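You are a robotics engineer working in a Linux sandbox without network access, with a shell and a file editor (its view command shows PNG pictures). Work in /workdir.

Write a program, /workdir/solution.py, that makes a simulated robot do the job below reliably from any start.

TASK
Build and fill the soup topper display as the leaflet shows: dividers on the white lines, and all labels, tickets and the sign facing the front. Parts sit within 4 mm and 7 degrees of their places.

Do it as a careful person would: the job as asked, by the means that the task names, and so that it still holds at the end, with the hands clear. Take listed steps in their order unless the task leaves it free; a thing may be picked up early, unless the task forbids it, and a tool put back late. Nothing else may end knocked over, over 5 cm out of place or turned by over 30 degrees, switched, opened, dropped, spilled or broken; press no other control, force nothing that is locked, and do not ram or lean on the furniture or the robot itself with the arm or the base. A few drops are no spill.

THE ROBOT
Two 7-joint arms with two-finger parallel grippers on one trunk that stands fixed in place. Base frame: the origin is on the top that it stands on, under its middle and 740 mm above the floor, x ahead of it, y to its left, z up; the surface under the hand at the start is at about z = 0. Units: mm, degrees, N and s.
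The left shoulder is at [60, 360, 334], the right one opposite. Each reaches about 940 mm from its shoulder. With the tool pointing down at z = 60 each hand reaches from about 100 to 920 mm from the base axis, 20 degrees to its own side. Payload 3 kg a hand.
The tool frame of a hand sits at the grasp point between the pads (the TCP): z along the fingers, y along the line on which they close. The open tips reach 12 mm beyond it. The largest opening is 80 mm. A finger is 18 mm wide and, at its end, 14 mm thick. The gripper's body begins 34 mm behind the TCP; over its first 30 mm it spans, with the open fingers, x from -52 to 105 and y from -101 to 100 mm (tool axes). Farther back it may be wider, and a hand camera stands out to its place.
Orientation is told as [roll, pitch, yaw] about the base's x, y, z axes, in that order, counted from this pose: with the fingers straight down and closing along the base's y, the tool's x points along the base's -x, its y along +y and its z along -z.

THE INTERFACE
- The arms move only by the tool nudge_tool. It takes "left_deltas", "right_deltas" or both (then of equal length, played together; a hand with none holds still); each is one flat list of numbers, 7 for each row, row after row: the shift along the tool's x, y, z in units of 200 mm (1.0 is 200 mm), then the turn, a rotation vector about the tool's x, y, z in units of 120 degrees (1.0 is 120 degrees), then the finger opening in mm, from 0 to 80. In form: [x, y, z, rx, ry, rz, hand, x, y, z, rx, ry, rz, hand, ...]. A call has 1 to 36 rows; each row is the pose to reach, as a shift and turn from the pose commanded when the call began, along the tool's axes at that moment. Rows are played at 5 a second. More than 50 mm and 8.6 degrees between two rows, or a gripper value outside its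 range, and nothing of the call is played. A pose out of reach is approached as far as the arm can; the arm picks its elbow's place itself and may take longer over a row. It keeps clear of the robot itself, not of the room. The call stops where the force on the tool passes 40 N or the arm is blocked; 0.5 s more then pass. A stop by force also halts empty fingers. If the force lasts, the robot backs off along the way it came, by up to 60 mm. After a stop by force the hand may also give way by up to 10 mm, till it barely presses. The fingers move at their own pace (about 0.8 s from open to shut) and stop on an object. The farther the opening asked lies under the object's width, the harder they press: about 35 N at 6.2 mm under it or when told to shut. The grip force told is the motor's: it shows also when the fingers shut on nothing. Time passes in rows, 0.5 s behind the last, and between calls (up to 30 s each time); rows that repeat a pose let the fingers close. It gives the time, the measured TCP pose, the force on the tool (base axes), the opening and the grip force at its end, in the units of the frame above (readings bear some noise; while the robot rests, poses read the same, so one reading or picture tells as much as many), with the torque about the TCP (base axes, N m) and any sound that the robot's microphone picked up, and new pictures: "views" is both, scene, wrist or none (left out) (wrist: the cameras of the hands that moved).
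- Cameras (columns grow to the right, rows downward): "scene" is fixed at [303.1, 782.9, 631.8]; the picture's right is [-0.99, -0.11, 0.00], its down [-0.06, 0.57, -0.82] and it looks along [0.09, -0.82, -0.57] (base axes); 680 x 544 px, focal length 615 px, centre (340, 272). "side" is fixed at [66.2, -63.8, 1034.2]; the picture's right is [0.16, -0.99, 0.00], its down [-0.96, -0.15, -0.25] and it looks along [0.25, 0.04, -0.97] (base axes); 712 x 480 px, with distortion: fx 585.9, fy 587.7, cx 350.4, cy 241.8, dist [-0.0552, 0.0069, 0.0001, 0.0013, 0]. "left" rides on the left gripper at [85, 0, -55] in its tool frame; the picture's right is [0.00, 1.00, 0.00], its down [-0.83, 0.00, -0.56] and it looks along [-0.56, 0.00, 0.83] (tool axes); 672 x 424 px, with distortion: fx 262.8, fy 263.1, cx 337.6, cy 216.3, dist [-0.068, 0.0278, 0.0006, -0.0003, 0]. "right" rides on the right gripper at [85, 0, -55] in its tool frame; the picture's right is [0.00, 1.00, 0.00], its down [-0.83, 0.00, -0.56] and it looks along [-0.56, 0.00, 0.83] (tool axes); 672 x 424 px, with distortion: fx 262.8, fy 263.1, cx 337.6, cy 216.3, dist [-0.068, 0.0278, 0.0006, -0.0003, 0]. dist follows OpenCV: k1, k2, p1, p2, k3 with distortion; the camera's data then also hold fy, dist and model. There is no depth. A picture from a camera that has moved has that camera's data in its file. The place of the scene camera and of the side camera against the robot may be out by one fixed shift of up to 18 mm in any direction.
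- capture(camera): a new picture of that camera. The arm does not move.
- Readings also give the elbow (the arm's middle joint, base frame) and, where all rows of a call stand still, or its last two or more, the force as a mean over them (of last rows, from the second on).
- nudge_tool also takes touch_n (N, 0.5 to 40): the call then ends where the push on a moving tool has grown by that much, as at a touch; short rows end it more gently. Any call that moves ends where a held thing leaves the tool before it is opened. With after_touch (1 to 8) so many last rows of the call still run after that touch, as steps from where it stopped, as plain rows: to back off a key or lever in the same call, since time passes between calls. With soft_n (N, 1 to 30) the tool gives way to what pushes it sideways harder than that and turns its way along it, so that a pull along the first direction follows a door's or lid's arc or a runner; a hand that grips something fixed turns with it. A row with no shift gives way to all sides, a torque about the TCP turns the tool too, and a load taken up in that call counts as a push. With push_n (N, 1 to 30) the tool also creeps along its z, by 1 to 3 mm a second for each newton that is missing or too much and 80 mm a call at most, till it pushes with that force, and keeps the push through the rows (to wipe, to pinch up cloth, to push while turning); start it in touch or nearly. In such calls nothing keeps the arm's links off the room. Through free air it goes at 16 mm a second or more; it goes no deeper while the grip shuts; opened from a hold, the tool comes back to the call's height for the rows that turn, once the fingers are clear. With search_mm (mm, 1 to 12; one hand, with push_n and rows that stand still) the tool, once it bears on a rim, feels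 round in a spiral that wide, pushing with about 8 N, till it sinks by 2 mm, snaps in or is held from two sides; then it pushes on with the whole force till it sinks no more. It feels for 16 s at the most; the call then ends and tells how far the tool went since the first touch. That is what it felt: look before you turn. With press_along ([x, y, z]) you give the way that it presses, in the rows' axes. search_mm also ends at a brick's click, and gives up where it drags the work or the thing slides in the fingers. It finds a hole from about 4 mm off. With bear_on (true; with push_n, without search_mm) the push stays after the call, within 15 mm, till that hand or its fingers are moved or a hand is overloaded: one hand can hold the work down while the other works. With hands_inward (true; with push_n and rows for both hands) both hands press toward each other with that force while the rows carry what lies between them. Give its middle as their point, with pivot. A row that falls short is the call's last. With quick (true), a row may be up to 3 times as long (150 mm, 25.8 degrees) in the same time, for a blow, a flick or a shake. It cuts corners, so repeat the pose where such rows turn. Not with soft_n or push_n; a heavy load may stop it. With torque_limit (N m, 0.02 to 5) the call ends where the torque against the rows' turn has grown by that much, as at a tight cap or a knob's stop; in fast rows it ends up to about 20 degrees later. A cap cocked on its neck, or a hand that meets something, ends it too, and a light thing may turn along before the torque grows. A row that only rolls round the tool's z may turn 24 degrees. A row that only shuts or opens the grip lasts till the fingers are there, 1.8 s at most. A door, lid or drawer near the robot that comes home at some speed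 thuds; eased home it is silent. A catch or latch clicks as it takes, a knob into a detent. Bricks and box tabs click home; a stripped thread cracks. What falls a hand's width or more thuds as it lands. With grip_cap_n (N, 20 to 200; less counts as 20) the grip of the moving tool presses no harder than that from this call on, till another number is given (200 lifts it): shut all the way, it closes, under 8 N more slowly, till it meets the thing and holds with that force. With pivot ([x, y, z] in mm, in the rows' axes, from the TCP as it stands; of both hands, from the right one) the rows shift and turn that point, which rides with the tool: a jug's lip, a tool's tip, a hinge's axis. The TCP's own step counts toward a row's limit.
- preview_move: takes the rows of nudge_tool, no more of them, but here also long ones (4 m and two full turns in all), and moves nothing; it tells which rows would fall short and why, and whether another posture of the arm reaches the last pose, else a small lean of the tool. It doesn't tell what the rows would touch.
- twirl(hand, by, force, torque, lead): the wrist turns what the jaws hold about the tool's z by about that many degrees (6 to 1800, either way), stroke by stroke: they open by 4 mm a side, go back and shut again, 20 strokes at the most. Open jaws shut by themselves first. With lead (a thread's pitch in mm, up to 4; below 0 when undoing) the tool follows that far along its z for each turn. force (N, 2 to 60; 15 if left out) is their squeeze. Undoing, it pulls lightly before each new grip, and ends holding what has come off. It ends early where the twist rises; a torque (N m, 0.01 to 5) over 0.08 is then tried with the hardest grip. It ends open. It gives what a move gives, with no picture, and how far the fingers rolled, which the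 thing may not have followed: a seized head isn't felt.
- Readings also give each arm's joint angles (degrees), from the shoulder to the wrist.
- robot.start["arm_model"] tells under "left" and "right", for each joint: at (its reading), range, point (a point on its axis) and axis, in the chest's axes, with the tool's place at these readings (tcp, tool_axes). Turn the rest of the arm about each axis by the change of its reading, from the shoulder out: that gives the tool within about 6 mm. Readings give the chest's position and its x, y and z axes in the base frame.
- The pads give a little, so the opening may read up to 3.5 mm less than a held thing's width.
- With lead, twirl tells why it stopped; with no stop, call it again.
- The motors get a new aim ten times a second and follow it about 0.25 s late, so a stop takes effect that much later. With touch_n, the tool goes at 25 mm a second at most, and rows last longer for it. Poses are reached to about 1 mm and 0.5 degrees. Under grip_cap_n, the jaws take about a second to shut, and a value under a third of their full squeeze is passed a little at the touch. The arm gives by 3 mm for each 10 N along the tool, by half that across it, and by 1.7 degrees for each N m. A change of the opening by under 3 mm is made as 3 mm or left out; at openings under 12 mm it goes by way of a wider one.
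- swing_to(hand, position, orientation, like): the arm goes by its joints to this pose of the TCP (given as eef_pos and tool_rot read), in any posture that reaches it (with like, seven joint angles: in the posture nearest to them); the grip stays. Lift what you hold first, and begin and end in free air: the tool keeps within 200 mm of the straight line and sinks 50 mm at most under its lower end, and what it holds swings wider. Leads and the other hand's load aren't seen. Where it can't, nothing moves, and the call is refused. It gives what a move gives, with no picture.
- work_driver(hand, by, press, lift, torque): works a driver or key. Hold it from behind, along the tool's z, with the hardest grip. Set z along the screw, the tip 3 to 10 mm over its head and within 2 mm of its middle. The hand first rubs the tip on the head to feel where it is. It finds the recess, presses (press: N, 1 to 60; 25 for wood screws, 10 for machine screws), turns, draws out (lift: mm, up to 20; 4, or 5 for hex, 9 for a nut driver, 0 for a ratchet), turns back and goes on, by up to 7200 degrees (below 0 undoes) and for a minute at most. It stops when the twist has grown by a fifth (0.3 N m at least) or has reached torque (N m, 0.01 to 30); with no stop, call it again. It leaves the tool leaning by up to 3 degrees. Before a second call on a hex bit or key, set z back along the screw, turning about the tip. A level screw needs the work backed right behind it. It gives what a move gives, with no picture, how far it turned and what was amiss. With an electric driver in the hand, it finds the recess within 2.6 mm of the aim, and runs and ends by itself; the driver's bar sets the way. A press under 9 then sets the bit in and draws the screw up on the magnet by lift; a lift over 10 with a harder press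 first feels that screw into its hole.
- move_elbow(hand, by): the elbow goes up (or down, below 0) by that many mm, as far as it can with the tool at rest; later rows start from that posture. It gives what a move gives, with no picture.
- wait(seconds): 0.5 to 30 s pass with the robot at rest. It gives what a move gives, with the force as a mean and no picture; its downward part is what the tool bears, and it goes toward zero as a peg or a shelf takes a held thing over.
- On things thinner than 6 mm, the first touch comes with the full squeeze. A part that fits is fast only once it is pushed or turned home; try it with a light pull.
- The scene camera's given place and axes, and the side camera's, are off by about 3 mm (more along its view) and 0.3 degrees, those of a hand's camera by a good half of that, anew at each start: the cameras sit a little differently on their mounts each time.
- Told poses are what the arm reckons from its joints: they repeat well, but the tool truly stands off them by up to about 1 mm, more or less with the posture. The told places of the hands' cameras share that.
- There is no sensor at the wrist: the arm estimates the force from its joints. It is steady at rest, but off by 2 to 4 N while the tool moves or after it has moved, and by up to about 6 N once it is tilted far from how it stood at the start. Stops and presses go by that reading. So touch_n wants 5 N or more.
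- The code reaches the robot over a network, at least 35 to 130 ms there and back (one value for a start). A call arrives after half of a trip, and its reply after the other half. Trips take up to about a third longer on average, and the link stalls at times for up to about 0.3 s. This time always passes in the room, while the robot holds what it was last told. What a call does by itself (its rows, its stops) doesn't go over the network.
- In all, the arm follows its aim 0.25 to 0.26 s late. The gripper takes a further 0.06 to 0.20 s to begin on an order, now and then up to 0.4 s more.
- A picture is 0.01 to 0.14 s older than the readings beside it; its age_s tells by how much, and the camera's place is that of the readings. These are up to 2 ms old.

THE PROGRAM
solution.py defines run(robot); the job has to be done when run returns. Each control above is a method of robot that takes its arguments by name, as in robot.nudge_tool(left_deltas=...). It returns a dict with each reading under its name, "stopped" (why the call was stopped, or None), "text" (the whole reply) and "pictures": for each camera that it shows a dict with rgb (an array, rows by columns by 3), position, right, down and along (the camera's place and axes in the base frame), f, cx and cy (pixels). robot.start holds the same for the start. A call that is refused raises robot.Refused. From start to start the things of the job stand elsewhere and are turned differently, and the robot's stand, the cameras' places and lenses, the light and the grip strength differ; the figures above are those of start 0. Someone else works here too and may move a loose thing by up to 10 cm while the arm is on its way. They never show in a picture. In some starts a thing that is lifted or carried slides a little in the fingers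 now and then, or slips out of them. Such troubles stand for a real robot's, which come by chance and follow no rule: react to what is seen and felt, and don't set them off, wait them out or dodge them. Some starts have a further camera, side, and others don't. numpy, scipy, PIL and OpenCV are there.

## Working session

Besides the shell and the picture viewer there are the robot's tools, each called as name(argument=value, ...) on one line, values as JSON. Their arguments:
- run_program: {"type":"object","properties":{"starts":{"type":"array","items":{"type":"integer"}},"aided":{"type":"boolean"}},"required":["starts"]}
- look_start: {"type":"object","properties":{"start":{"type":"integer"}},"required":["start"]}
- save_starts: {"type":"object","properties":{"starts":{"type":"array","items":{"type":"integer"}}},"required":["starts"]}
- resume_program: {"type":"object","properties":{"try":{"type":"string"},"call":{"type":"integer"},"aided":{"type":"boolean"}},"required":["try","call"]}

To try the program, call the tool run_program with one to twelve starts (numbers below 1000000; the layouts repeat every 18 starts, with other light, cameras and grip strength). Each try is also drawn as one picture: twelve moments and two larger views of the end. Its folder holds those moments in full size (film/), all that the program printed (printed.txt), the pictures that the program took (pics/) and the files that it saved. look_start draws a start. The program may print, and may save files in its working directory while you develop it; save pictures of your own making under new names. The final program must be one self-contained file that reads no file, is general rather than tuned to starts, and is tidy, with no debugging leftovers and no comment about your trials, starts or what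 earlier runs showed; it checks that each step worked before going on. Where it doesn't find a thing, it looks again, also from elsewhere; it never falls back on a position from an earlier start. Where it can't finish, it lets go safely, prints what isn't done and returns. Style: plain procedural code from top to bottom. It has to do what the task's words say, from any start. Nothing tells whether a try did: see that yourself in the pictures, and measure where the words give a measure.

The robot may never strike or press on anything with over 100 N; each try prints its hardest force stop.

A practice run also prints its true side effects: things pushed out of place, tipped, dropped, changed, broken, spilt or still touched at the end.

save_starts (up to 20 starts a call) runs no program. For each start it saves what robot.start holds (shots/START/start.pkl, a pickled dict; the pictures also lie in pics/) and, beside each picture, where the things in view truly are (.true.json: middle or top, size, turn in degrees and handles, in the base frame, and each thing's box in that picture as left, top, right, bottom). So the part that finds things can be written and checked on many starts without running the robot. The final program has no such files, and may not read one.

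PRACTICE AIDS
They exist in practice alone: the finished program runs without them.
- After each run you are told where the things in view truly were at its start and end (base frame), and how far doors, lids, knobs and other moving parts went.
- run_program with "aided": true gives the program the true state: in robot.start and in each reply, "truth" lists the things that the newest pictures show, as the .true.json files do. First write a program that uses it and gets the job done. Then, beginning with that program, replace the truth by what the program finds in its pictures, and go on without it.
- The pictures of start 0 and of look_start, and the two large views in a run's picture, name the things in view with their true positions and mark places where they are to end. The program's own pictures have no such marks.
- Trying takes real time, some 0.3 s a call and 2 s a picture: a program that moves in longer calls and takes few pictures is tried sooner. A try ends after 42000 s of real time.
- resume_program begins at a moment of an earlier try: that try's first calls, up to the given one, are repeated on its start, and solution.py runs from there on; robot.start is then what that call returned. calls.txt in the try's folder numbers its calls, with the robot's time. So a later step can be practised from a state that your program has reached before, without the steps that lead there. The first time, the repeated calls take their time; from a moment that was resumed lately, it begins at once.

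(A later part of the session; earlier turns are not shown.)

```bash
    centre = frame(thing.kind.middle)
    return gap(thing.pose @ centre, cell.base.pose @ thing.place @ centre)


def bring(cell, things, carrier, places):
    """Take one of the things to one of the places; gives the thing, or None and what is in the way."""
    for _ in range(5):
        if any(thing.pose is None for thing in cell.things):
            survey(cell)
        goals = [(place if carrier is None else carrier.pose @ place, cost) for place, cost in places]
        plan, blockers = choose(cell, things, goals)
        if plan is None:
            return None, blockers
        if not cell.calibrated[plan.hand]:
            calibrate(cell, plan.hand)
        place = places[next(k for k, (goal, _) in enumerate(goals) if goal is plan.goal)][0]
        if pick_up(cell, plan):
            set_down(cell, plan.thing, carrier, place)
            return plan.thing, None
    raise Setback("no steady view of the " + things[0].name)


def put_aside(cell, thing, depth=0):
    """Stand a product on a free spot of the bench."""
    log("aside:", thing.name, thing.pose[:3, 3])  #dev
    moved, blockers = bring(cell, [thing], None, free_spots(cell, thing))
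    if moved is None and blockers and depth < 2:
        put_aside(cell, blockers[0], depth + 1)
    elif moved is None:
        raise Setback("the " + thing.name + " cannot be taken up")


# ---------------------------------------------------------------- the job

def leaflet_steps():
    """What goes where on the base, in the leaflet's order."""
    steps = [("divider", frame((0, y, FLOOR))) for y in LINES]
    steps += [(colour + " ticket", frame((TICKET_X, LANES[colour], FLOOR))) for colour in ("yellow", "green", "red")]
    steps += [(name, frame((x, LANES[kind.colour], FLOOR)))
              for name, kind in PRODUCTS.items() for x in (PRODUCT_X, -PRODUCT_X)]
    return steps + [("sign", frame((SIGN_X, 0, FLOOR)))]


def occupant(cell, name, place):
    return next((thing for thing in cell.things if thing.name == name and thing.on is cell.base
                 and gap(thing.place, place)[0] < 10), None)


def do_step(cell, name, place):
    """One move towards having a thing of that name in its place."""
    there = occupant(cell, name, place)
    things = [there] if there else [thing for thing in cell.things if thing.name == name and not is_placed(cell, thing)]
    places = [(place, 0)] + [(place @ frame(angles=(0, 0, 180)), 0)] * (name == "divider")
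    moved, blockers = bring(cell, things, cell.base, places)
    if moved:
        return
    if blockers:
        put_aside(cell, blockers[0])
    elif name in PRODUCTS:
        put_aside(cell, things[0])
    else:
        spare = [(frame((TICKET_X, y, FLOOR)), 0) for y in LANES.values() if "ticket" in name
                 and not any(thing.on is cell.base and gap(thing.place, frame((TICKET_X, y, FLOOR)))[0] < 5
                             for thing in cell.things)]
        if not spare or not bring(cell, things, cell.base, spare)[0]:
            raise Setback("the " + name + " cannot be reached")


def is_placed(cell, thing):
    return any(occupant(cell, name, place) is thing for name, place in leaflet_steps())


def is_done(cell, name, place):
    thing = occupant(cell, name, place)
    if thing is None or thing.pose is None or cell.base.pose is None:
        return False
    shift, turn = misfit(cell, thing)
    log("  misfit", name, shift, turn)  #dev
    return shift < 3 and turn < 5


def recover(cell):
    """After a setback: empty the hands safely and draw them up."""
    for hand in SIDE:
        thing = held_by(cell, hand)
        if thing is not None:
            set_fingers(cell, hand, thing.grip.width + RELEASE)
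            lose(thing)
        if not cell.parked[hand]:
            move(cell, hand, [station_now(cell, hand) + (0, 0, 60, 0, 0, 0)], 15)


def new_cell(robot):
    start = robot.start
    cell = SimpleNamespace(robot=robot, readings=start, bench_middle=None, stocked=False, working="right",
                           opening=dict.fromkeys(SIDE, 80.0), parked=dict.fromkeys(SIDE, False),
                           calibrated=dict.fromkeys(SIDE, False), correction=dict.fromkeys(SIDE, np.eye(4)),
                           grey={}, mount={}, shoulder={})
    cell.base, cell.block = new_thing("base", BASE), new_thing("block", BLOCK)
    cell.leaflet = new_thing("leaflet", LEAFLET)
    cell.things = [cell.base, cell.block, cell.leaflet, new_thing("mast", MAST, np.eye(4))]
    cell.things += [new_thing(name, kind) for name, kind in PRODUCTS.items() for _ in range(2)]
    for hand in SIDE:
        cell.mount[hand] = np.linalg.inv(tool_now(cell, hand)) @ told_camera(start["pictures"][hand])
        cell.shoulder[hand] = np.add(start["chest position"], start["arm_model"][hand]["point"][0])
        cell.things.append(new_thing("arm foot", ARM_FOOT, frame((*cell.shoulder[hand][:2], 0))))
    return cell


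def run(robot):
    cell = new_cell(robot)
    views = first_look(cell, SURVEY)
    if not find_all(cell, views):
        views += first_look(cell, SECOND_SURVEY)
        if not find_all(cell, views):
            print("Not done: nothing is built; not found:", *(t.name for t in cell.things if t.pose is None))
            return
    steps = leaflet_steps()
    for k, (name, place) in enumerate(steps):
        log("STEP", name, place[:2, 3], cell.readings["time_s"])  #dev
        for _ in range(5):
            try:
                do_step(cell, name, place)
            except Setback as setback:
                log("SETBACK", setback)  #dev
                recover(cell)
            if is_done(cell, name, place):
                break
        else:
            print("Not done:", ", ".join(name for name, _ in steps[k:]))
            break
    for hand in sorted(SIDE, key=cell.parked.get):
        park(cell, hand)
E
sed -i 's/^from scipy.optimize import least_squares/from scipy.optimize import least_squares, linear_sum_assignment\nfrom scipy.spatial import cKDTree/' dev/p0_head.py
cat >> dev/rec.py <<'E'
def yaw(p): return float(np.degrees(np.arctan2(p[1,0],p[0,0])))
def vec(T): return np.r_[T[:3,3],Rotation.from_matrix(T[:3,:3]).as_rotvec(degrees=True)]
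def err(cell,thing,pose):
    T=getattr(cell.robot,'truth',None) or []; w=thing.name.split(); c=apply(pose,thing.kind.middle)
    T=[t for t in T if w[0] in t['name'] and w[-1] in t['name']]
    if not T: return ''
    t=min(T,key=lambda t:np.linalg.norm(t['centre']-c)); d=wrap(yaw(pose)-t['yaw']-90)
    if thing.kind is DIVIDER: d=wrap(2*d)/2
    return 'ERR %s %.1f tilt %.1f/%s'%(np.round(c-t['centre'],1).tolist(),d,np.degrees(np.arccos(min(1,pose[2,2]))),t['tilt'])
E
cat > dev/build.py <<'E'
import glob,sys
src='\n\n'.join(open(f).read() for f in sorted(glob.glob('/workdir/dev/p[0-9]_*.py')))
if 'final' in sys.argv: src='\n'.join(l for l in src.split('\n') if not l.rstrip().endswith('#dev'))
else: src+='\n\n'+open('/workdir/dev/rec.py').read()
open('/workdir/solution.py','w').write(src); compile(src,'solution.py','exec'); print(len(src.split('\n')),'lines')
E
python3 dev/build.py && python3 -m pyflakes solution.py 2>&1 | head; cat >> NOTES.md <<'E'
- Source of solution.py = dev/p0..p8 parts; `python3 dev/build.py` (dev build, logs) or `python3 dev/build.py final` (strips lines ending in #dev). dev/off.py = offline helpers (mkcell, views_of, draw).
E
```

```text
1415 lines
python3.13: No module named pyflakes
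```

```bash
cd /workdir && ls dev && cat dev/p0_head.py dev/p1_geom.py dev/p2_shapes.py dev/p3_move.py
```

```text
__pycache__
build.py
cam.py
col.py
dims.py
dims2.py
leaf.py
lib.py
load.py
m14.pkl
mont.py
off.py
old
ortho.py
p0_head.py
p1_geom.py
p2_shapes.py
p3_move.py
p4_see.py
p5_room.py
p6_find.py
p7_plan.py
p8_do.py
rec.py
t1.py
t2.py
t3.py
t4.py
t5.py
tile.py
x_survey.py
"""Build and fill the soup topper display.

Everything is found with the hand cameras by fitting solid models to the pictures. Each part is
looked at before it is gripped, measured in the fingers and against the base before it is set in,
and checked once it is let go. Units are mm, degrees and N. A thing's own frame has its origin
under its middle, z up and its front towards -x.
"""
from types import SimpleNamespace

import cv2
import numpy as np
from scipy.ndimage import gaussian_filter1d
from scipy.optimize import least_squares, linear_sum_assignment
from scipy.spatial import cKDTree
from scipy.spatial.transform import Rotation
# ---------------------------------------------------------------- geometry

def frame(position=(0, 0, 0), angles=(0, 0, 0)):
    """4x4 pose from a position and roll, pitch, yaw; also for arrays of them."""
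    angles = np.asarray(angles, float)
    shape = np.broadcast_shapes(np.shape(position), angles.shape)[:-1]
    pose = np.tile(np.eye(4), (*shape, 1, 1))
    pose[..., :3, :3] = Rotation.from_euler("xyz", angles, degrees=True).as_matrix()
    pose[..., :3, 3] = position
    return pose


def apply(pose, points):
    return np.asarray(points, float) @ pose[:3, :3].T + pose[:3, 3]


def raised(pose, height):
    return frame((0, 0, height)) @ pose


def gap(a, b):
    """Distance and angle between two poses."""
    cosine = (np.sum(a[:3, :3] * b[:3, :3]) - 1) / 2
    return float(np.linalg.norm(a[:3, 3] - b[:3, 3])), float(np.degrees(np.arccos(np.clip(cosine, -1, 1))))


def wrap(angle):
    return (angle + 180.0) % 360.0 - 180.0


def unit(vectors):
    return vectors / np.maximum(np.linalg.norm(vectors, axis=-1, keepdims=True), 1e-9)


def span(middle, width):
    return middle - width / 2, middle + width / 2


def grid(*axes):
    return np.stack(np.meshgrid(*axes, indexing="ij"), -1).reshape(-1, len(axes)).astype(float)


def every_face(centre, normal):
    return True


def top_face(centre, normal):
    return normal[2] > 0.9


def no_face(centre, normal):
    return False


def loft(rings, lit=no_face, tint=(0, 0, 0), step=4.0):
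    """A convex solid through stacked rings of corners, with sample points on its edges and faces.

    lit(centre, normal) tells which faces stand out, and tint is the mix of red, green and blue
    in which they are brighter than what lies around them. A row of edges holds a point, the
    edge's direction, the normals of its two faces, whether these are lit, the tint and a weight.
    A row of spots holds a point, its normal, its area and whether it is lit."""
    rings = np.asarray(rings, float)
    count = rings.shape[1]
    corners = rings.reshape(-1, 3)
    faces = [list(range(count))[::-1], list(range(len(corners) - count, len(corners)))]
    for k in range(0, len(corners) - count, count):
        faces += [[k + i, k + (i + 1) % count, k + count + (i + 1) % count, k + count + i] for i in range(count)]
    centres = np.array([corners[face].mean(0) for face in faces])
    normals = unit(np.array([np.cross(corners[face], corners[np.roll(face, -1)]).sum(0) for face in faces]))
    shown = [bool(lit(centre, normal)) for centre, normal in zip(centres, normals)]
    owner = {(face[i - 1], face[i]): k for k, face in enumerate(faces) for i in range(len(face))}
    edges, spots = [], []
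    for (i, j), a in owner.items():
        b = owner[(j, i)]
        if i < j:
            along = corners[j] - corners[i]
            n = max(1, int(np.linalg.norm(along) / step + 0.5))
            edges += [[*(corners[i] + along * (k + 0.5) / n), *unit(along), *normals[a], *normals[b],
                       shown[a], shown[b], *tint, n ** -0.5] for k in range(n)]
    for face, centre, normal, show in zip(faces, centres, normals, shown):
        quads = [corners[face]] if len(face) == 4 else [
            np.array([centre, centre, corners[face[i - 1]], corners[face[i]]]) for i in range(len(face))]
        for a, b, c, d in quads:
            area = np.linalg.norm(np.cross(c - a, d - b)) / 2
            nu, nv = [max(1, int(np.linalg.norm(side) / (2 * step) + 0.7)) for side in (c - d, d - a)]
            spots += [[*((a + (b - a) * u) * (1 - v) + (d + (c - d) * u) * v), *normal, area / (nu * nv), show]
                      for u in (np.arange(nu) + 0.5) / nu for v in (np.arange(nv) + 0.5) / nv]
    return SimpleNamespace(planes=np.c_[normals, (normals * centres).sum(1)], corners=corners,
                           edges=np.array(edges), spots=np.array(spots))


def box(xs, ys, zs, *looks, **options):
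    (x0, x1), (y0, y1) = sorted(xs), sorted(ys)
    return loft([[(x0, y0, z), (x1, y0, z), (x1, y1, z), (x0, y1, z)] for z in zs], *looks, **options)


def lathe(profile, *looks, sides, **options):
    turn = np.arange(sides) * 2 * np.pi / sides
    rings = [np.c_[r * np.cos(turn), r * np.sin(turn), np.full(sides, z)] for r, z in profile]
    return loft(rings, *looks, **options)
# ---------------------------------------------------------------- the things and their places

DOWN = np.diag([-1.0, 1.0, -1.0, 1.0])  # the tool with all three angles at zero

BRIGHT, DARK = (0.33, 0.33, 0.33), (-0.33, -0.33, -0.33)
TINT = {"red": (1, -0.5, -0.5), "yellow": (0, 1, -1), "green": (-1.3, 2, -0.7), "teal": (-2.5, 2.5, 0),
        "wood": (1, 0, -1), "white": (0, 0, 1), "paper": (3, 0, -2.7)}
HUES = {"red": (4, 13, 0.33), "yellow": (45, 10, 0.45), "green": (102, 28, 0.2), "teal": (146, 18, 0.14),
        "wood": (27, 8, 0.2)}  # hue, its leeway, least saturation

FLOOR = 12.0  # top of the base plate
LINES = (-72.0, -36.0, 24.0, 72.0)
LANES = {"green": -54.0, "yellow": -6.0, "red": 48.0}
TICKET_X, SIGN_X, PRODUCT_X, TEETH_X = -79.0, 75.0, 21.5, 43.0

BLOCK_TOP = 10.0
RAILS = (-63.0, -21.0, 21.0, 63.0)
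HOLDERS = (-63.0, 0.0, 63.0)
HOLDER_X, STAND_X = -98.0, 98.0

BACK_WALL, RIGHT_WALL, LEFT_EDGE, FRONT_EDGE = 375.0, -600.0, 600.0, -400.0  # of the bench, from the base


def grips_at(point, bearings, width, cost=0.0, spare=12.0):
    """Tool poses in a thing's frame: at one point, from the given bearings and at every pitch."""
    return [SimpleNamespace(pose=frame(point, (0, pitch, bearing)) @ DOWN, width=width, cost=cost, spare=spare)
            for bearing in bearings for pitch in range(-180, 180, 10)]


def model(colour, size, solids, grips=(), squeeze=200):
    """A kind of thing. Its first solid is the one that shows its colour."""
    edges = np.vstack([solid.edges for solid in solids])
    spots = np.random.default_rng(0).permutation(solids[0].spots[solids[0].spots[:, 7] > 0])
    spots[:, 6] *= max(1, len(spots) / 600)
    cloud = np.vstack([edges[:, :3]] + [np.r_[solid.corners, solid.spots[:, :3]] for solid in solids])
    cloud = cloud[np.unique(np.round(cloud / 3), axis=0, return_index=True)[1]]
    bounds = np.array([np.c_[solid.corners.min(0), solid.corners.max(0)].ravel() for solid in solids])
    return SimpleNamespace(colour=colour, size=np.array(size, float), middle=np.array([0, 0, size[2] / 2]),
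                           solids=solids, bounds=bounds, cloud=cloud, spots=spots[:600],
                           edges=edges[edges[:, 12:14].any(1)], grips=grips, squeeze=squeeze)


def base_model():
    solids = [box((-90, 90), (-100, 100), (0, FLOOR), every_face, DARK, step=7)]
    solids += [box((-40, 40), span(y, 3), (FLOOR - 0.1, FLOOR), top_face, BRIGHT, step=7) for y in LINES]
    for side in (1, -1):
        solids.append(box((side * 53.3, side * 57), (-94, 94), (FLOOR, 30.5), top_face, BRIGHT, step=7))
        solids += [box((side * TEETH_X, side * 53.3), span(y, 7), (FLOOR, 27.6), top_face, BRIGHT)
                   for y in range(-90, 91, 12)]
        solids.append(box(span(SIGN_X, 14.8), span(side * 60, 16.7), (FLOOR, 40.6), top_face, BRIGHT, step=3))
        solids.append(box(span(SIGN_X, 7.1), span(side * 60, 9.2), (40.5, 40.6), top_face, DARK, step=3))
    for y in LANES.values():
        solids.append(box(span(TICKET_X, 10.9), span(y, 39.7), (FLOOR, 23.4), top_face, BRIGHT))
        solids.append(box(span(TICKET_X, 4.4), span(y, 33.3), (23.3, 23.4), top_face, DARK))
    kind = model("dark", (180, 200, FLOOR), solids)
    x, z = np.abs(kind.edges[:, 0]), kind.edges[:, 2]
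    kind.edges = kind.edges[~((x > 52) & (x < 54) & (z > 20))]  # where the teeth meet the walls
    return kind


def block_model():
    solids = [box((-115, 115), (-90, 90), (0, BLOCK_TOP), every_face, TINT["wood"], step=8)]
    solids += [box((-30, 30), span(y, 13), (BLOCK_TOP, 20)) for y in RAILS]
    solids += [box(span(HOLDER_X, 12), span(y, 41), (BLOCK_TOP, 20)) for y in HOLDERS]
    solids += [box(span(STAND_X, 15), span(y, 17), (BLOCK_TOP, 36)) for y in (-60, 60)]
    return model("wood", (230, 180, BLOCK_TOP), solids)


def leaflet_model():
    rings = [[(x0, -210, z), (x1, -210, z), (x1, 210, z), (x0, 210, z)] for x0, x1, z in ((-96, 96, 0), (68, 76, 265))]
    return model("paper", (192, 420, 265), [loft(rings, lambda c, n: n[0] < -0.5, TINT["paper"], step=12)])


def divider_model():
    solids = [box((-52, 52), (-2, 2), (0, 38), every_face, TINT["white"])]
    grips = [grip for x in (0, -25, 25) for grip in grips_at((x, 0, 31), (0, 180), 4, abs(x))]
    return model("white", (104, 4, 38), solids, grips)


def ticket_model(colour):
    solid = box((-1.5, 1.5), (-16, 16), (0, 40), every_face, TINT[colour], step=2.5)
    grips = grips_at((0, 0, 35), (90, -90), 3) + grips_at((0, 0, 35), (0, 180), 32, 40, spare=8)
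    return model(colour, (3, 32, 40), [solid], grips)


def sign_model():
    solids = [box((-3, 3), (-85, 85), (102, 146), every_face, TINT["teal"])]
    solids += [box((-3, 3), span(y, 8), (0, 102), every_face, BRIGHT) for y in (-60, 60)]
    grips = [grip for side in (1, -1) for grip in grips_at((0, side * 25, 134), (-90 * side,), 6, spare=24)]
    return model("teal", (6, 170, 146), solids, grips)


def carton_model(colour, width, height):
    solid = box((-20, 20), span(0, width), (0, height), lambda c, n: n[0] < 0.5, TINT[colour])
    grips = grips_at((0, 0, height - 8), (0, 180), width, spare=14)
    grips += grips_at((0, 0, height - 8), (90, -90), 40, 15, spare=14)
    return model(colour, (40, width, height), [solid], grips, squeeze=20)


def bottle_model():
    def unlabelled(centre, normal):
        return not (16 < centre[2] < 63 and normal[0] < -np.cos(np.radians(67.5)))

    profile = [(18, 0), (20, 3), (20, 16), (20, 63), (20, 70), (15.3, 82), (11, 89)]
    body = lathe(profile, unlabelled, TINT["red"], sides=32, step=5)
    cap = lathe([(12.3, 89), (12.3, 106)], every_face, DARK, sides=24)
    body.spots = body.spots[body.spots[:, 2] < 82]  # the cap hides the neck
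    grips = [grip for bearing in range(-180, 180, 20)  # the label's edge shows best from a little aside
             for grip in grips_at((0, 0, 105), (bearing,), 24.6, abs(abs(bearing) - 40) / 2, spare=14)]
    return model("red", (40, 40, 106), [body, cap], grips)


BASE, BLOCK, LEAFLET, DIVIDER, SIGN = base_model(), block_model(), leaflet_model(), divider_model(), sign_model()
PLATE = model("dark", BASE.size, BASE.solids[:1])
TICKETS = {colour: ticket_model(colour) for colour in LANES}
HERB, CROUTON, BOTTLE = carton_model("green", 28, 62), carton_model("yellow", 52, 92), bottle_model()
PRODUCTS = {"herb carton": HERB, "crouton carton": CROUTON, "chili bottle": BOTTLE}
ARM_FOOT = model(None, (150, 150, 400), [lathe([(72, 0), (58, 80), (58, 400)], sides=20, step=8)])
MAST = model(None, (110, 110, 900), [lathe([(52, 0), (52, 45), (45, 105)], sides=16, step=8),
                                     box((-130, 45), (-36, 36), (50, 110), step=8),
                                     box((-90, -25), (-25, 25), (110, 900), step=12)])


def new_thing(name, kind, pose=None, on=None):
    """A thing on the bench. If the base or block carries it, on is that one and place its seat there.
    If a hand holds it, in_tool is its pose in that hand. Its pose is None while it is lost."""
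    return SimpleNamespace(name=name, kind=kind, pose=pose, last_pose=pose, on=on, place=None,
                           hand=None, in_tool=None, grip=None, views=[])


def put(cell, thing, pose):
    """Note a new pose of a thing, and of all that it carries."""
    for other in cell.things:
        if other.on is thing and other.pose is not None:
            put(cell, other, pose @ np.linalg.inv(thing.last_pose) @ other.pose)
    thing.pose = thing.last_pose = pose


def others(cell, *but):
    return [thing for thing in cell.things if thing.pose is not None and not any(thing is one for one in but)]
# ---------------------------------------------------------------- moving the arms

SIDE = {"left": 1, "right": -1}
OTHER = {"left": "right", "right": "left"}


class Setback(Exception):
    """A step went wrong; the program looks at things anew and tries again."""


def tool_at(station):
    """Tool pose of a station: x, y, z, roll, pitch and a yaw that is not wrapped."""
    return frame(station[:3], station[3:]) @ DOWN


def tool_now(cell, hand):
    return tool_at([*cell.readings[hand + "_eef_pos"], *cell.readings[hand + "_tool_rot"]])


def station_of(cell, hand, pose, roll_joint=-45.0):
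    """The station of a tool pose whose yaw keeps the last joint nearest to the given angle."""
    angles = Rotation.from_matrix((pose @ DOWN)[:3, :3]).as_euler("xyz", degrees=True)
    outward = apply(pose, (0, 0, -200)) - cell.shoulder[hand]
    middle = np.degrees(np.arctan2(outward[1], outward[0])) + SIDE[hand] * roll_joint
    return np.r_[pose[:3, 3], angles[:2], middle + wrap(angles[2] - middle)]


def station_now(cell, hand):
    return station_of(cell, hand, tool_now(cell, hand), cell.readings[hand + "_joint angles"][6])


def between(stations, step, turn):
    """Stations along a path, without its first, no farther apart than step and turn."""
    path = []
    for a, b in zip(stations, stations[1:]):
        change = np.subtract(b, a)
        count = int(max(np.linalg.norm(change[:3]) / step, np.linalg.norm(change[3:]) / turn)) + 1
        path += [a + change * (k + 1) / count for k in range(count)]
    return path


def rows_for(cell, hand, path):
    back = np.linalg.inv(tool_now(cell, hand))
    rows = []
    for station in path:
        local = back @ tool_at(station)
        turn = Rotation.from_matrix(local[:3, :3]).as_rotvec(degrees=True)
        rows += [*local[:3, 3] / 200, *turn / 120, cell.opening[hand]]
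    return {hand + "_deltas": [float(value) for value in rows]}


def move(cell, hand, stations, step=40.0, **options):
    """Go through the stations; True if the hand got to the last one without a stop."""
    cell.parked[hand] = False
    path = between([station_now(cell, hand), *stations], step, 7.5)
    path.append(path[-1])
    while path:
        count = len(path) if len(path) <= 22 else 20
        cell.readings = cell.robot.nudge_tool(**rows_for(cell, hand, path[:count]), **options)
        for thing in cell.things:
            if thing.hand == hand:
                put(cell, thing, tool_now(cell, hand) @ thing.in_tool)
        shift, turn = gap(tool_now(cell, hand), tool_at(path[count - 1]))
        if cell.readings["stopped"] or shift > 3 or turn > 2.5:
            log("   move ended", hand, shift, turn, path[count - 1], cell.readings[hand + "_joint angles"])  #dev
            return False
        path = path[count:]
    return True


def set_fingers(cell, hand, opening, **options):
    """Open or shut the fingers on the spot; gives the opening that they end with."""
    cell.opening[hand] = float(np.clip(opening, 0, 80))
    rows = rows_for(cell, hand, [station_now(cell, hand)] * 3)
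    cell.readings = cell.robot.nudge_tool(**rows, **options)
    return cell.readings[hand + "_grip_width"]


def in_reach(cell, hand, stations):
    path = between([station_now(cell, hand), *stations], 400.0, 60.0)
    try:
        text = cell.robot.preview_move(**rows_for(cell, hand, path))["text"]
    except cell.robot.Refused:
        return False
    if "fall short" in text: log("   preview:", len(path), text[:170])  #dev
    return "fall short" not in text
```

```bash
cd /workdir && cat dev/p4_see.py dev/p5_room.py
```

```text
# ---------------------------------------------------------------- seeing

STANDING = (25, 25, 0.8, 0.2, 0.2, 20)  # how far x, y, z and the three angles may be from the guess
LEANING = (10, 10, 0.8, 2.0, 2.0, 6)
FILL = {"wood": 15, "dark": 11, "paper": 31}  # pixels: print and small parts are closed over


def grey_of(rgb):
    """The colour that grey has in a picture, which is mostly bench."""
    pixels = rgb[::4, ::4].reshape(-1, 3) + 1.0
    return np.median(pixels / pixels.mean(1, keepdims=True), 0)


def finger_solids(opening):
    inner = opening / 2
    return [box((-x, x), (side * (inner + y0), side * (inner + y1)), zs, step=100)
            for x, y0, y1, zs in ((10, 0, 15, (-9, 12.5)), (11, 3, 22, (-22, -8)), (12, 8, 30, (-40, -20)))
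            for side in (1, -1)]


def told_camera(picture):
    camera = frame(picture["position"])
    camera[:3, :3] = Rotation.from_matrix(np.c_[picture["right"], picture["down"], picture["along"]]).as_matrix()
    return camera


def make_view(cell, hand, picture):
    told = told_camera(picture)
    grey = cell.grey.setdefault(hand, grey_of(picture["rgb"]))
    return SimpleNamespace(
        hand=hand, rgb=picture["rgb"], gain=np.float32(1 / (grey * np.median(picture["rgb"][::4, ::4]))),
        told=told, camera=told @ cell.correction[hand], tool=told @ np.linalg.inv(cell.mount[hand]),
        lens=(picture["f"], picture.get("fy", picture["f"]), picture["cx"] - 0.5, picture["cy"] - 0.5),
        dist=picture.get("dist", (0,) * 5), fingers=finger_solids(cell.readings[hand + "_grip_width"]), evidence={})


def look(cell, hand):
    return make_view(cell, hand, cell.robot.capture(camera=hand)["pictures"][hand])


def project(view, points, camera=None):
    """Pixels of points in the base frame; points behind the camera land far outside."""
    camera = view.camera if camera is None else camera
    local = (points - camera[:3, 3]) @ camera[:3, :3]
    depth = np.maximum(local[..., 2], 1e-3)
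    x, y = np.clip(local[..., 0] / depth, -3, 3), np.clip(local[..., 1] / depth, -3, 3)
    (fx, fy, cx, cy), (k1, k2, p1, p2, k3) = view.lens, view.dist
    r = x * x + y * y
    scale = np.maximum(1 + r * (k1 + r * (k2 + r * k3)), 0.7)
    x, y = x * scale + 2 * p1 * x * y + p2 * (r + 2 * x * x), y * scale + p1 * (r + 2 * y * y) + 2 * p2 * x * y
    return np.stack([fx * x + cx, fy * y + cy], -1)


def sample(image, pixels, method=cv2.INTER_LINEAR):
    pixels = np.asarray(pixels, np.float32)
    return cv2.remap(image, pixels[..., 0], pixels[..., 1], method)


def evidence(view, colour):
    """For each pixel, from 0 to 1: how much it looks like the colour."""
    if colour not in view.evidence:
        rgb = cv2.GaussianBlur(view.rgb * view.gain, (0, 0), 2.0 if colour == "paper" else 0.8)
        hue, saturation, value = cv2.split(cv2.cvtColor(rgb, cv2.COLOR_RGB2HSV))
        if colour in HUES:
            middle, leeway, least = HUES[colour]
            terms = [(leeway - np.abs(wrap(hue - middle))) / 4, (saturation - least) / 0.1, (value - 0.12) / 0.08]
        elif colour == "paper":
            warmth = (rgb[..., 0] - rgb[..., 2]) / (value + 0.01)
            terms = [(warmth - 0.035) / 0.03, (0.16 - saturation) / 0.05, (value - 0.7) / 0.2]
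        elif colour == "dark":
            around = cv2.morphologyEx(value, cv2.MORPH_CLOSE, np.ones((45, 45)))
            terms = [(0.72 - value / (around + 0.01)) / 0.2, (0.85 - value) / 0.2, (0.25 - saturation) / 0.1]
        else:
            around = cv2.blur(rgb[..., 2], (81, 81))
            terms = [(rgb[..., 2] / (around + 0.01) - 1.12) / 0.15, (0.22 - saturation) / 0.1]
        found = np.uint8(255 * np.prod(np.clip(np.array(terms) + 0.5, 0, 1), 0))
        filled = cv2.getStructuringElement(cv2.MORPH_ELLIPSE, (FILL.get(colour, 1),) * 2)
        view.evidence[colour] = cv2.morphologyEx(found, cv2.MORPH_CLOSE, filled)
    return view.evidence[colour] / np.float32(255)


def open_area(cell, view, thing, place):
    """1 where the picture can tell about a thing at that place, 0 where something else is in the way."""
    area = np.ones(view.rgb.shape[:2], np.float32)
    area[-24:] = 0
    eye = view.camera[:3, 3]
    covers = [(view.fingers, view.tool)]
    for other in others(cell, thing, cell.base, cell.block, cell.leaflet):
        nearer = np.linalg.norm(apply(other.pose, other.kind.middle) - eye) < np.linalg.norm(place - eye)
        if nearer or other.kind.colour == thing.kind.colour or other.on is thing:
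            covers.append((other.kind.solids, other.pose))
    for solids, pose in covers:
        for solid in solids:
            corners = apply(pose, solid.corners)
            if np.min((corners - eye) @ view.camera[:3, 2]) > 5:
                hull = cv2.convexHull(np.int32(np.round(project(view, corners))))
                cv2.fillConvexPoly(area, hull, 0)
                cv2.polylines(area, [hull], True, 0, 3)
    return area


def coverage(views, images, kind, poses):
    """For each pose, the sum of the images over the pixels that the thing's colour would cover."""
    spots = kind.spots
    turned = poses[:, :3, :3].transpose(0, 2, 1)
    points, normals = spots[:, :3] @ turned + poses[:, None, :3, 3], spots[:, 3:6] @ turned
    total = np.zeros(len(poses))
    for view, image in zip(views, images):
        rays = view.camera[:3, 3] - points
        facing = np.maximum((rays * normals).sum(-1), 0) / np.linalg.norm(rays, axis=-1) ** 3
        total += (sample(image, project(view, points)) * facing) @ spots[:, 6] * view.lens[0] ** 2
    return total


def votes(cell, views, thing, place):
    """Images that are 1 on the thing's colour, -1 beside it, and 0 where nothing can be told."""
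    return [(2 * evidence(view, thing.kind.colour) - 1) * open_area(cell, view, thing, place) for view in views]


def colour_match(cell, views, thing, pose):
    """The share of the thing's pixels that have its colour, and how many pixels can be seen."""
    areas = [open_area(cell, view, thing, apply(pose, thing.kind.middle)) for view in views]
    found = [evidence(view, thing.kind.colour) * area for view, area in zip(views, areas)]
    seen = coverage(views, areas, thing.kind, pose[None])[0]
    return coverage(views, found, thing.kind, pose[None])[0] / max(seen, 1.0), seen


def climb(views, images, kind, pose, anchor, steps, rounds=3):
    """Shift and turn a pose about the anchor's axes, in ever finer steps, to the best coverage."""
    moves = grid(*[(0, -step, step) if step else (0,) for step in steps])
    for _ in range(rounds):
        for _ in range(8):
            shifts = frame(moves[:, :3], moves[:, 3:])
            poses = anchor @ shifts @ np.linalg.inv(anchor) @ pose
            scores = coverage(views, images, kind, poses)
            best = int(np.argmax(scores))
            pose, anchor = poses[best], anchor @ shifts[best]
            if best == 0:
                break
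        moves = moves / 2
    return scores[best], pose


def best_turn(views, images, kind, pose):
    """The best of all turns of a thing about the vertical, each shifted to where it fits best."""
    for step in (max(8, kind.size.max() / 10), 3):
        centre = frame(apply(pose, kind.middle))
        moves = grid((0, -step, step), (0, -step, step), (0,), (0,), (0,), np.arange(0, 360, 15))
        poses = centre @ frame(moves[:, :3], moves[:, 3:]) @ np.linalg.inv(centre) @ pose
        pose = poses[np.argmax(coverage(views, images, kind, poses))]
        score, pose = climb(views, images, kind, pose, frame(apply(pose, kind.middle)), (step, step, 0, 0, 0, 8), 2)
    return score, pose


def likely_places(cell, views, thing, height, region, count):
    """The places in a region (least and most x and y) where the thing's colour gathers."""
    xs, ys = np.arange(*region[0], 5.0), np.arange(*region[1], 5.0)
    points = grid(xs, ys, (height,)).reshape(len(xs), len(ys), 3)
    found, seen = 0, 0
    for view in views:
        area, pixels = open_area(cell, view, thing, view.camera[:3, 3]), project(view, points)
        found = found + sample(evidence(view, thing.kind.colour) * area, pixels)
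        seen = seen + sample(area, pixels)
    share = cv2.GaussianBlur(np.float32(found / (seen + 0.5)), (0, 0), np.median(thing.kind.size) / 20)
    peaks = np.argwhere((share >= cv2.dilate(share, np.ones((7, 7)))) & (share > 0.08))
    return [points[i, j] for i, j in sorted(peaks, key=lambda p: -share[p[0], p[1]])[:count]]


def hidden(eye, points, solids, pose, grow):
    """Which points lie behind one of the solids, as seen from the eye."""
    eye, rays = (eye - pose[:3, 3]) @ pose[:3, :3], (points - eye) @ pose[:3, :3]
    covered = np.zeros(len(points), bool)
    for solid in solids:
        normals = solid.planes[:, :3]
        rate = rays @ normals.T
        rate[np.abs(rate) < 1e-9] = 1e-9
        reach = (solid.planes[:, 3] + grow - normals @ eye) / rate
        covered |= np.where(rate < 0, reach, 0).max(1) < np.minimum(np.where(rate > 0, reach, 1).min(1), 1)
    return covered


def outline(cell, view, thing, pose):
    """The edge points of a thing that the view can show, each with its lit side to the left."""
    edges, eye = thing.kind.edges, view.camera[:3, 3]
    points = apply(pose, edges[:, :3])
    rays = unit(eye - points) @ pose[:3, :3]
    first = ((edges[:, 6:9] * rays).sum(1) > 0.02) & (edges[:, 12] > 0)
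    second = ((edges[:, 9:12] * rays).sum(1) > 0.02) & (edges[:, 13] > 0)
    pixels = project(view, points)
    height, width = view.rgb.shape[:2]
    keep = (first != second) & (pixels > 6).all(1) & (pixels < (width - 6, height - 20)).all(1)
    edges = edges.copy()
    edges[second, 3:6] *= -1
    covers = [(thing.kind.solids, pose, -0.5), (view.fingers, view.tool, 0.5)]
    covers += [(other.kind.solids, other.pose, 1.2) for other in others(cell, thing)]
    for solids, place, grow in covers:
        keep[keep] = ~hidden(eye, points[keep], solids, place, grow)
    return edges[keep]


def find_edges(view, edges, pose, reach):
    """Search across each edge point; gives the pixels found, the normals there and their weights."""
    points = apply(pose, edges[:, :3])
    pixels = project(view, points)
    along = unit(project(view, points + 0.1 * edges[:, 3:6] @ pose[:3, :3].T) - pixels)
    normal = np.c_[-along[:, 1], along[:, 0]]
    offsets = np.arange(-reach - 2, reach + 2.01, 0.5)
    lines = pixels[:, None] + normal[:, None] * offsets[None, :, None]
    image = view.rgb * view.gain
    profile = sum(sample(image, lines + k * along[:, None], cv2.INTER_CUBIC) for k in (-1, 0, 1)) / 3
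    slope = -2 * gaussian_filter1d((profile * edges[:, None, 14:17]).sum(-1), 1.2, axis=1, order=1)
    best = (slope * np.exp(-0.5 * (offsets / reach) ** 2))[:, 4:-4].argmax(1) + 4
    before, peak, after = [slope[np.arange(len(edges)), best + k] for k in (-1, 0, 1)]
    offset = offsets[best] + 0.25 * (before - after) / np.minimum(before - 2 * peak + after, -1e-6)
    weight = np.where((peak > 0.025) & (peak >= before) & (peak >= after), np.minimum(peak / 0.1, 1), 0)
    return pixels + normal * np.clip(offset, -reach - 1, reach + 1)[:, None], normal, weight


def fit(cell, views, thing, guess, spread, anchor=None, reaches=(6, 4, 2.5, 1.5, 1.5), start=None):
    """Fit a thing's edges to the pictures; gives its pose and the share of its edges that were found.

    spread tells how far it may be from the guess, along and about the axes of the anchor."""
    anchor = frame(guess[:3, 3]) if anchor is None else anchor
    local = np.linalg.inv(anchor) @ guess
    state = np.zeros(6) if start is None else np.array(start, float)
    pose, support = guess, 0.0
    for k, reach in enumerate(reaches):
        pose = anchor @ frame(state[:3], state[3:]) @ local
        if k % 2 == 0:
            outlines = [(view, outline(cell, view, thing, pose)) for view in views]
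            outlines = [(view, edges) for view, edges in outlines if len(edges)]
        if sum(len(edges) for _, edges in outlines) < 6:
            return guess, 0.0
        trials = state + np.r_[np.zeros((1, 6)), 0.01 * np.eye(6)]
        trials = anchor @ frame(trials[:, :3], trials[:, 3:]) @ local
        errors, weights = [], []
        for view, edges in outlines:
            pixels, normal, weight = find_edges(view, edges, pose, reach)
            errors.append([((project(view, apply(trial, edges[:, :3])) - pixels) * normal).sum(1) for trial in trials])
            weights.append(weight)
        errors, weights = np.hstack(errors), np.concatenate(weights)
        slopes, step = (errors[1:] - errors[0]).T / 0.01, np.zeros(6)
        for scale in (reach, reach / 2, reach / 4, reach / 4):
            trust = weights / (1 + ((errors[0] + slopes @ step) / scale) ** 2) / 0.5 ** 2
            prior = 1 / np.square(spread)
            step = -np.linalg.solve(slopes.T * trust @ slopes + np.diag(prior),
                                    slopes.T * trust @ errors[0] + prior * state)
        state += step
        worth = np.concatenate([edges[:, 17] for _, edges in outlines])
        support = worth[(weights > 0) & (np.abs(errors[0] + slopes @ step) < 1)].sum() / worth.sum()
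    return anchor @ frame(state[:3], state[3:]) @ local, support


def search(cell, views, thing, region, rests=(np.eye(4),), count=4):
    """The pose on the bench, in one of the ways it may rest, that explains the pictures best."""
    best = (0.0, None)
    for rest in rests:
        height = np.average(apply(rest, thing.kind.spots[:, :3])[:, 2], weights=thing.kind.spots[:, 6])
        for place in likely_places(cell, views, thing, height, region, count):
            images = votes(cell, views, thing, place)
            pose = frame((*place[:2], 0)) @ rest
            if thing.kind is LEAFLET:
                found = climb(views, images, thing.kind, pose, frame(place), (30, 30, 0, 0, 0, 6), 4)
            else:
                found = best_turn(views, images, thing.kind, pose)
            best = max(best, found, key=lambda pair: pair[0])
    return best[1]
# ---------------------------------------------------------------- keeping clear of things

def hand_bounds(opening):
    """Boxes around the hand in the tool frame, each with the margin that it keeps."""
    rows = [(-22, 22, -101, 101, -80, -34, 5), (-31, 31, -101, 101, -112, -65, 5),  # body
            (-52, -20, -18, 18, -82, -45, 3), (72, 112, -20, 20, -85, -48, 5), (25, 95, -14, 14, -115, -70, 5),
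            (-46, 46, -90, 90, -155, -110, 5), (-52, 52, -52, 52, -290, -150, 5)]  # wrist
    for side in (1, -1):
        for x, y0, y1, z0, z1 in ((9, 0, 14, -8, 12), (10, 2, 20, -21, -8), (11, 6, 26, -34, -21)):
            rows.append((-x, x, *sorted(side * (opening / 2 + y) for y in (y0, y1)), z0, z1, 1))
    return np.array(rows, float)


def box_distance(points, bounds):
    """Distance of each point from each box; below 0 inside."""
    beyond = np.maximum(bounds[:, 0:6:2] - points[:, None], points[:, None] - bounds[:, 1:6:2])
    return np.linalg.norm(np.maximum(beyond, 0), axis=-1) + np.minimum(beyond.max(-1), 0)


def forearm(cell, hand, tool):
    """Points along the forearm, with the elbow up."""
    joint, axis = apply(tool, (0, 0, -207)), tool[:3, 2]
    back = cell.shoulder[hand] + (0, 0, 300) - joint
    wrist = joint + 88 * unit(back - axis * (back @ axis))
    out = wrist - cell.shoulder[hand]
    length = np.linalg.norm(out)
    along = np.clip((length ** 2 + 327 ** 2 - 393 ** 2) / (2 * length), -327, 327)
    up = unit(np.array([0, 0, 1.0]) - unit(out) * unit(out)[2])
    elbow = cell.shoulder[hand] + unit(out) * along + up * np.sqrt(327 ** 2 - along ** 2)
    return wrist + np.outer((0, 0.2, 0.4), elbow - wrist)


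def obstacles(cell, *but):
    """The surface points of all that stands about, and the thing that each belongs to."""
    things = [thing for thing in others(cell, *but) if thing.hand is None]
    points = np.vstack([apply(thing.pose, thing.kind.cloud) for thing in things])
    owners = np.repeat(np.arange(len(things)), [len(thing.kind.cloud) for thing in things])
    tall = (points[:, 2] > 110) & np.array([thing.kind is not ARM_FOOT for thing in things])[owners]
    return SimpleNamespace(things=things, points=points, owners=owners, tall=tall)


def load_room(scene, kind, pose):
    """How far a thing at that pose is from all else."""
    local = (scene.points - pose[:3, 3]) @ pose[:3, :3]
    near = (np.abs(local - kind.middle) < kind.size / 2 + 30).all(1)
    floor = apply(pose, np.vstack([solid.corners for solid in kind.solids]))[:, 2].min()
    return min(floor, box_distance(local[near], kind.bounds).min(initial=30))


def hand_room(cell, scene, hand, tool, opening):
    """How much room the hand has to each thing of the scene, and last to the bench and its walls."""
    bounds = hand_bounds(opening)
    room = np.full(len(scene.things) + 1, 30.0)
    local = (scene.points - tool[:3, 3]) @ tool[:3, :3]
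    near = ((local > (-85, -135, -320)) & (local < (145, 135, 45))).all(1)
    np.minimum.at(room, scene.owners[near], (box_distance(local[near], bounds) - bounds[:, 6]).min(1))
    arm = forearm(cell, hand, tool)
    np.minimum.at(room, scene.owners[scene.tall],
                  np.linalg.norm(scene.points[scene.tall, None] - arm, axis=-1).min(1) - 68)
    middles = apply(tool, (bounds[:, 0:6:2] + bounds[:, 1:6:2]) / 2)
    halves = (bounds[:, 1:6:2] - bounds[:, 0:6:2]) / 2 @ np.abs(tool[:3, :3]).T + bounds[:, 6:]
    (_, back), (right, _) = bench(cell)
    room[-1] = min(30, (middles - halves)[:, 2].min(), back - 8 - (middles + halves)[:, 0].max(),
                   (middles - halves)[:, 1].min() - right - 8)
    return room


def room_at(cell, scene, hand, station, opening, load=None):
    """The least room of the hand and of its load, which is a kind and its pose in the tool."""
    tool = tool_at(station)
    room = hand_room(cell, scene, hand, tool, opening).min()
    return room if load is None else min(room, load_room(scene, load[0], tool @ load[1]))


def pushed_out(cell, hand, station):
    """The station moved away from the arms' feet and the mast, to where the hand can turn freely."""
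    station = np.array(station, float)
    for centre, least in ((np.zeros(2), 200), (cell.shoulder[OTHER[hand]][:2], 250), (cell.shoulder[hand][:2], 330)):
        away = station[:2] - centre
        station[:2] += unit(away) * max(0, least - np.linalg.norm(away))
    return station


def route(cell, scene, hand, start, end, opening, load=None):
    """The lowest clear way from one station to another, as stations without the first; or None."""
    ends = [room_at(cell, scene, hand, station, opening, load) for station in (start, end)]
    far = np.linalg.norm(start[:3] - end[:3]) > 60 or np.abs(start[3:] - end[3:]).max() > 20
    lowest = max(min(start[2], end[2]), 140 if load is None and far else 0)
    for height in lowest + np.array([0, 15, 30, 50, 75, 100, 135, 175, 220, 280]):
        ups = [np.r_[station[:2], max(station[2], height), station[3:]] for station in (start, end)]
        outs = [pushed_out(cell, hand, up) if far else up for up in ups]
        middle = [pushed_out(cell, hand, outs[0] + (outs[1] - outs[0]) * k) for k in (1 / 3, 2 / 3)] if far else []
        for way in ([outs[0], *middle, outs[1], end], [ups[0], outs[0], *middle, outs[1], ups[1], end]):
            for station in between([start, *way], 14, 7):
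                needed = min(12, *(room - 1 + max(0, np.linalg.norm(station[:3] - at[:3]) - 15) / 5
                                   for room, at in zip(ends, (start, end))))
                if room_at(cell, scene, hand, station, opening, load) < needed:
                    break
            else:
                return way
    return None


def held_by(cell, hand):
    return next((thing for thing in cell.things if thing.hand == hand), None)


def travel(cell, hand, end, check=False):
    """Take the hand, with what it holds, to a station."""
    thing = held_by(cell, hand)
    load = thing and (thing.kind, thing.in_tool)
    opening = max(cell.opening[hand], cell.readings[hand + "_grip_width"])
    way = route(cell, obstacles(cell), hand, station_now(cell, hand), np.array(end, float), opening, load)
    if way is None or (check and not in_reach(cell, hand, way)):
        raise Setback("there is no clear way for the " + hand + " hand")
    if not move(cell, hand, way, step=30 if thing else 45):
        raise Setback("the " + hand + " hand was stopped on its way")


def park(cell, hand):
    if not cell.parked[hand]:
        (_, back), (right, _) = bench(cell)
        spots = {"left": (320, 680, 430, 0, 0, 40), "right": (min(520, back - 160), right + 170, 500, 0, 0, 0)}
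        travel(cell, hand, spots[hand])
        cell.parked[hand] = True
```

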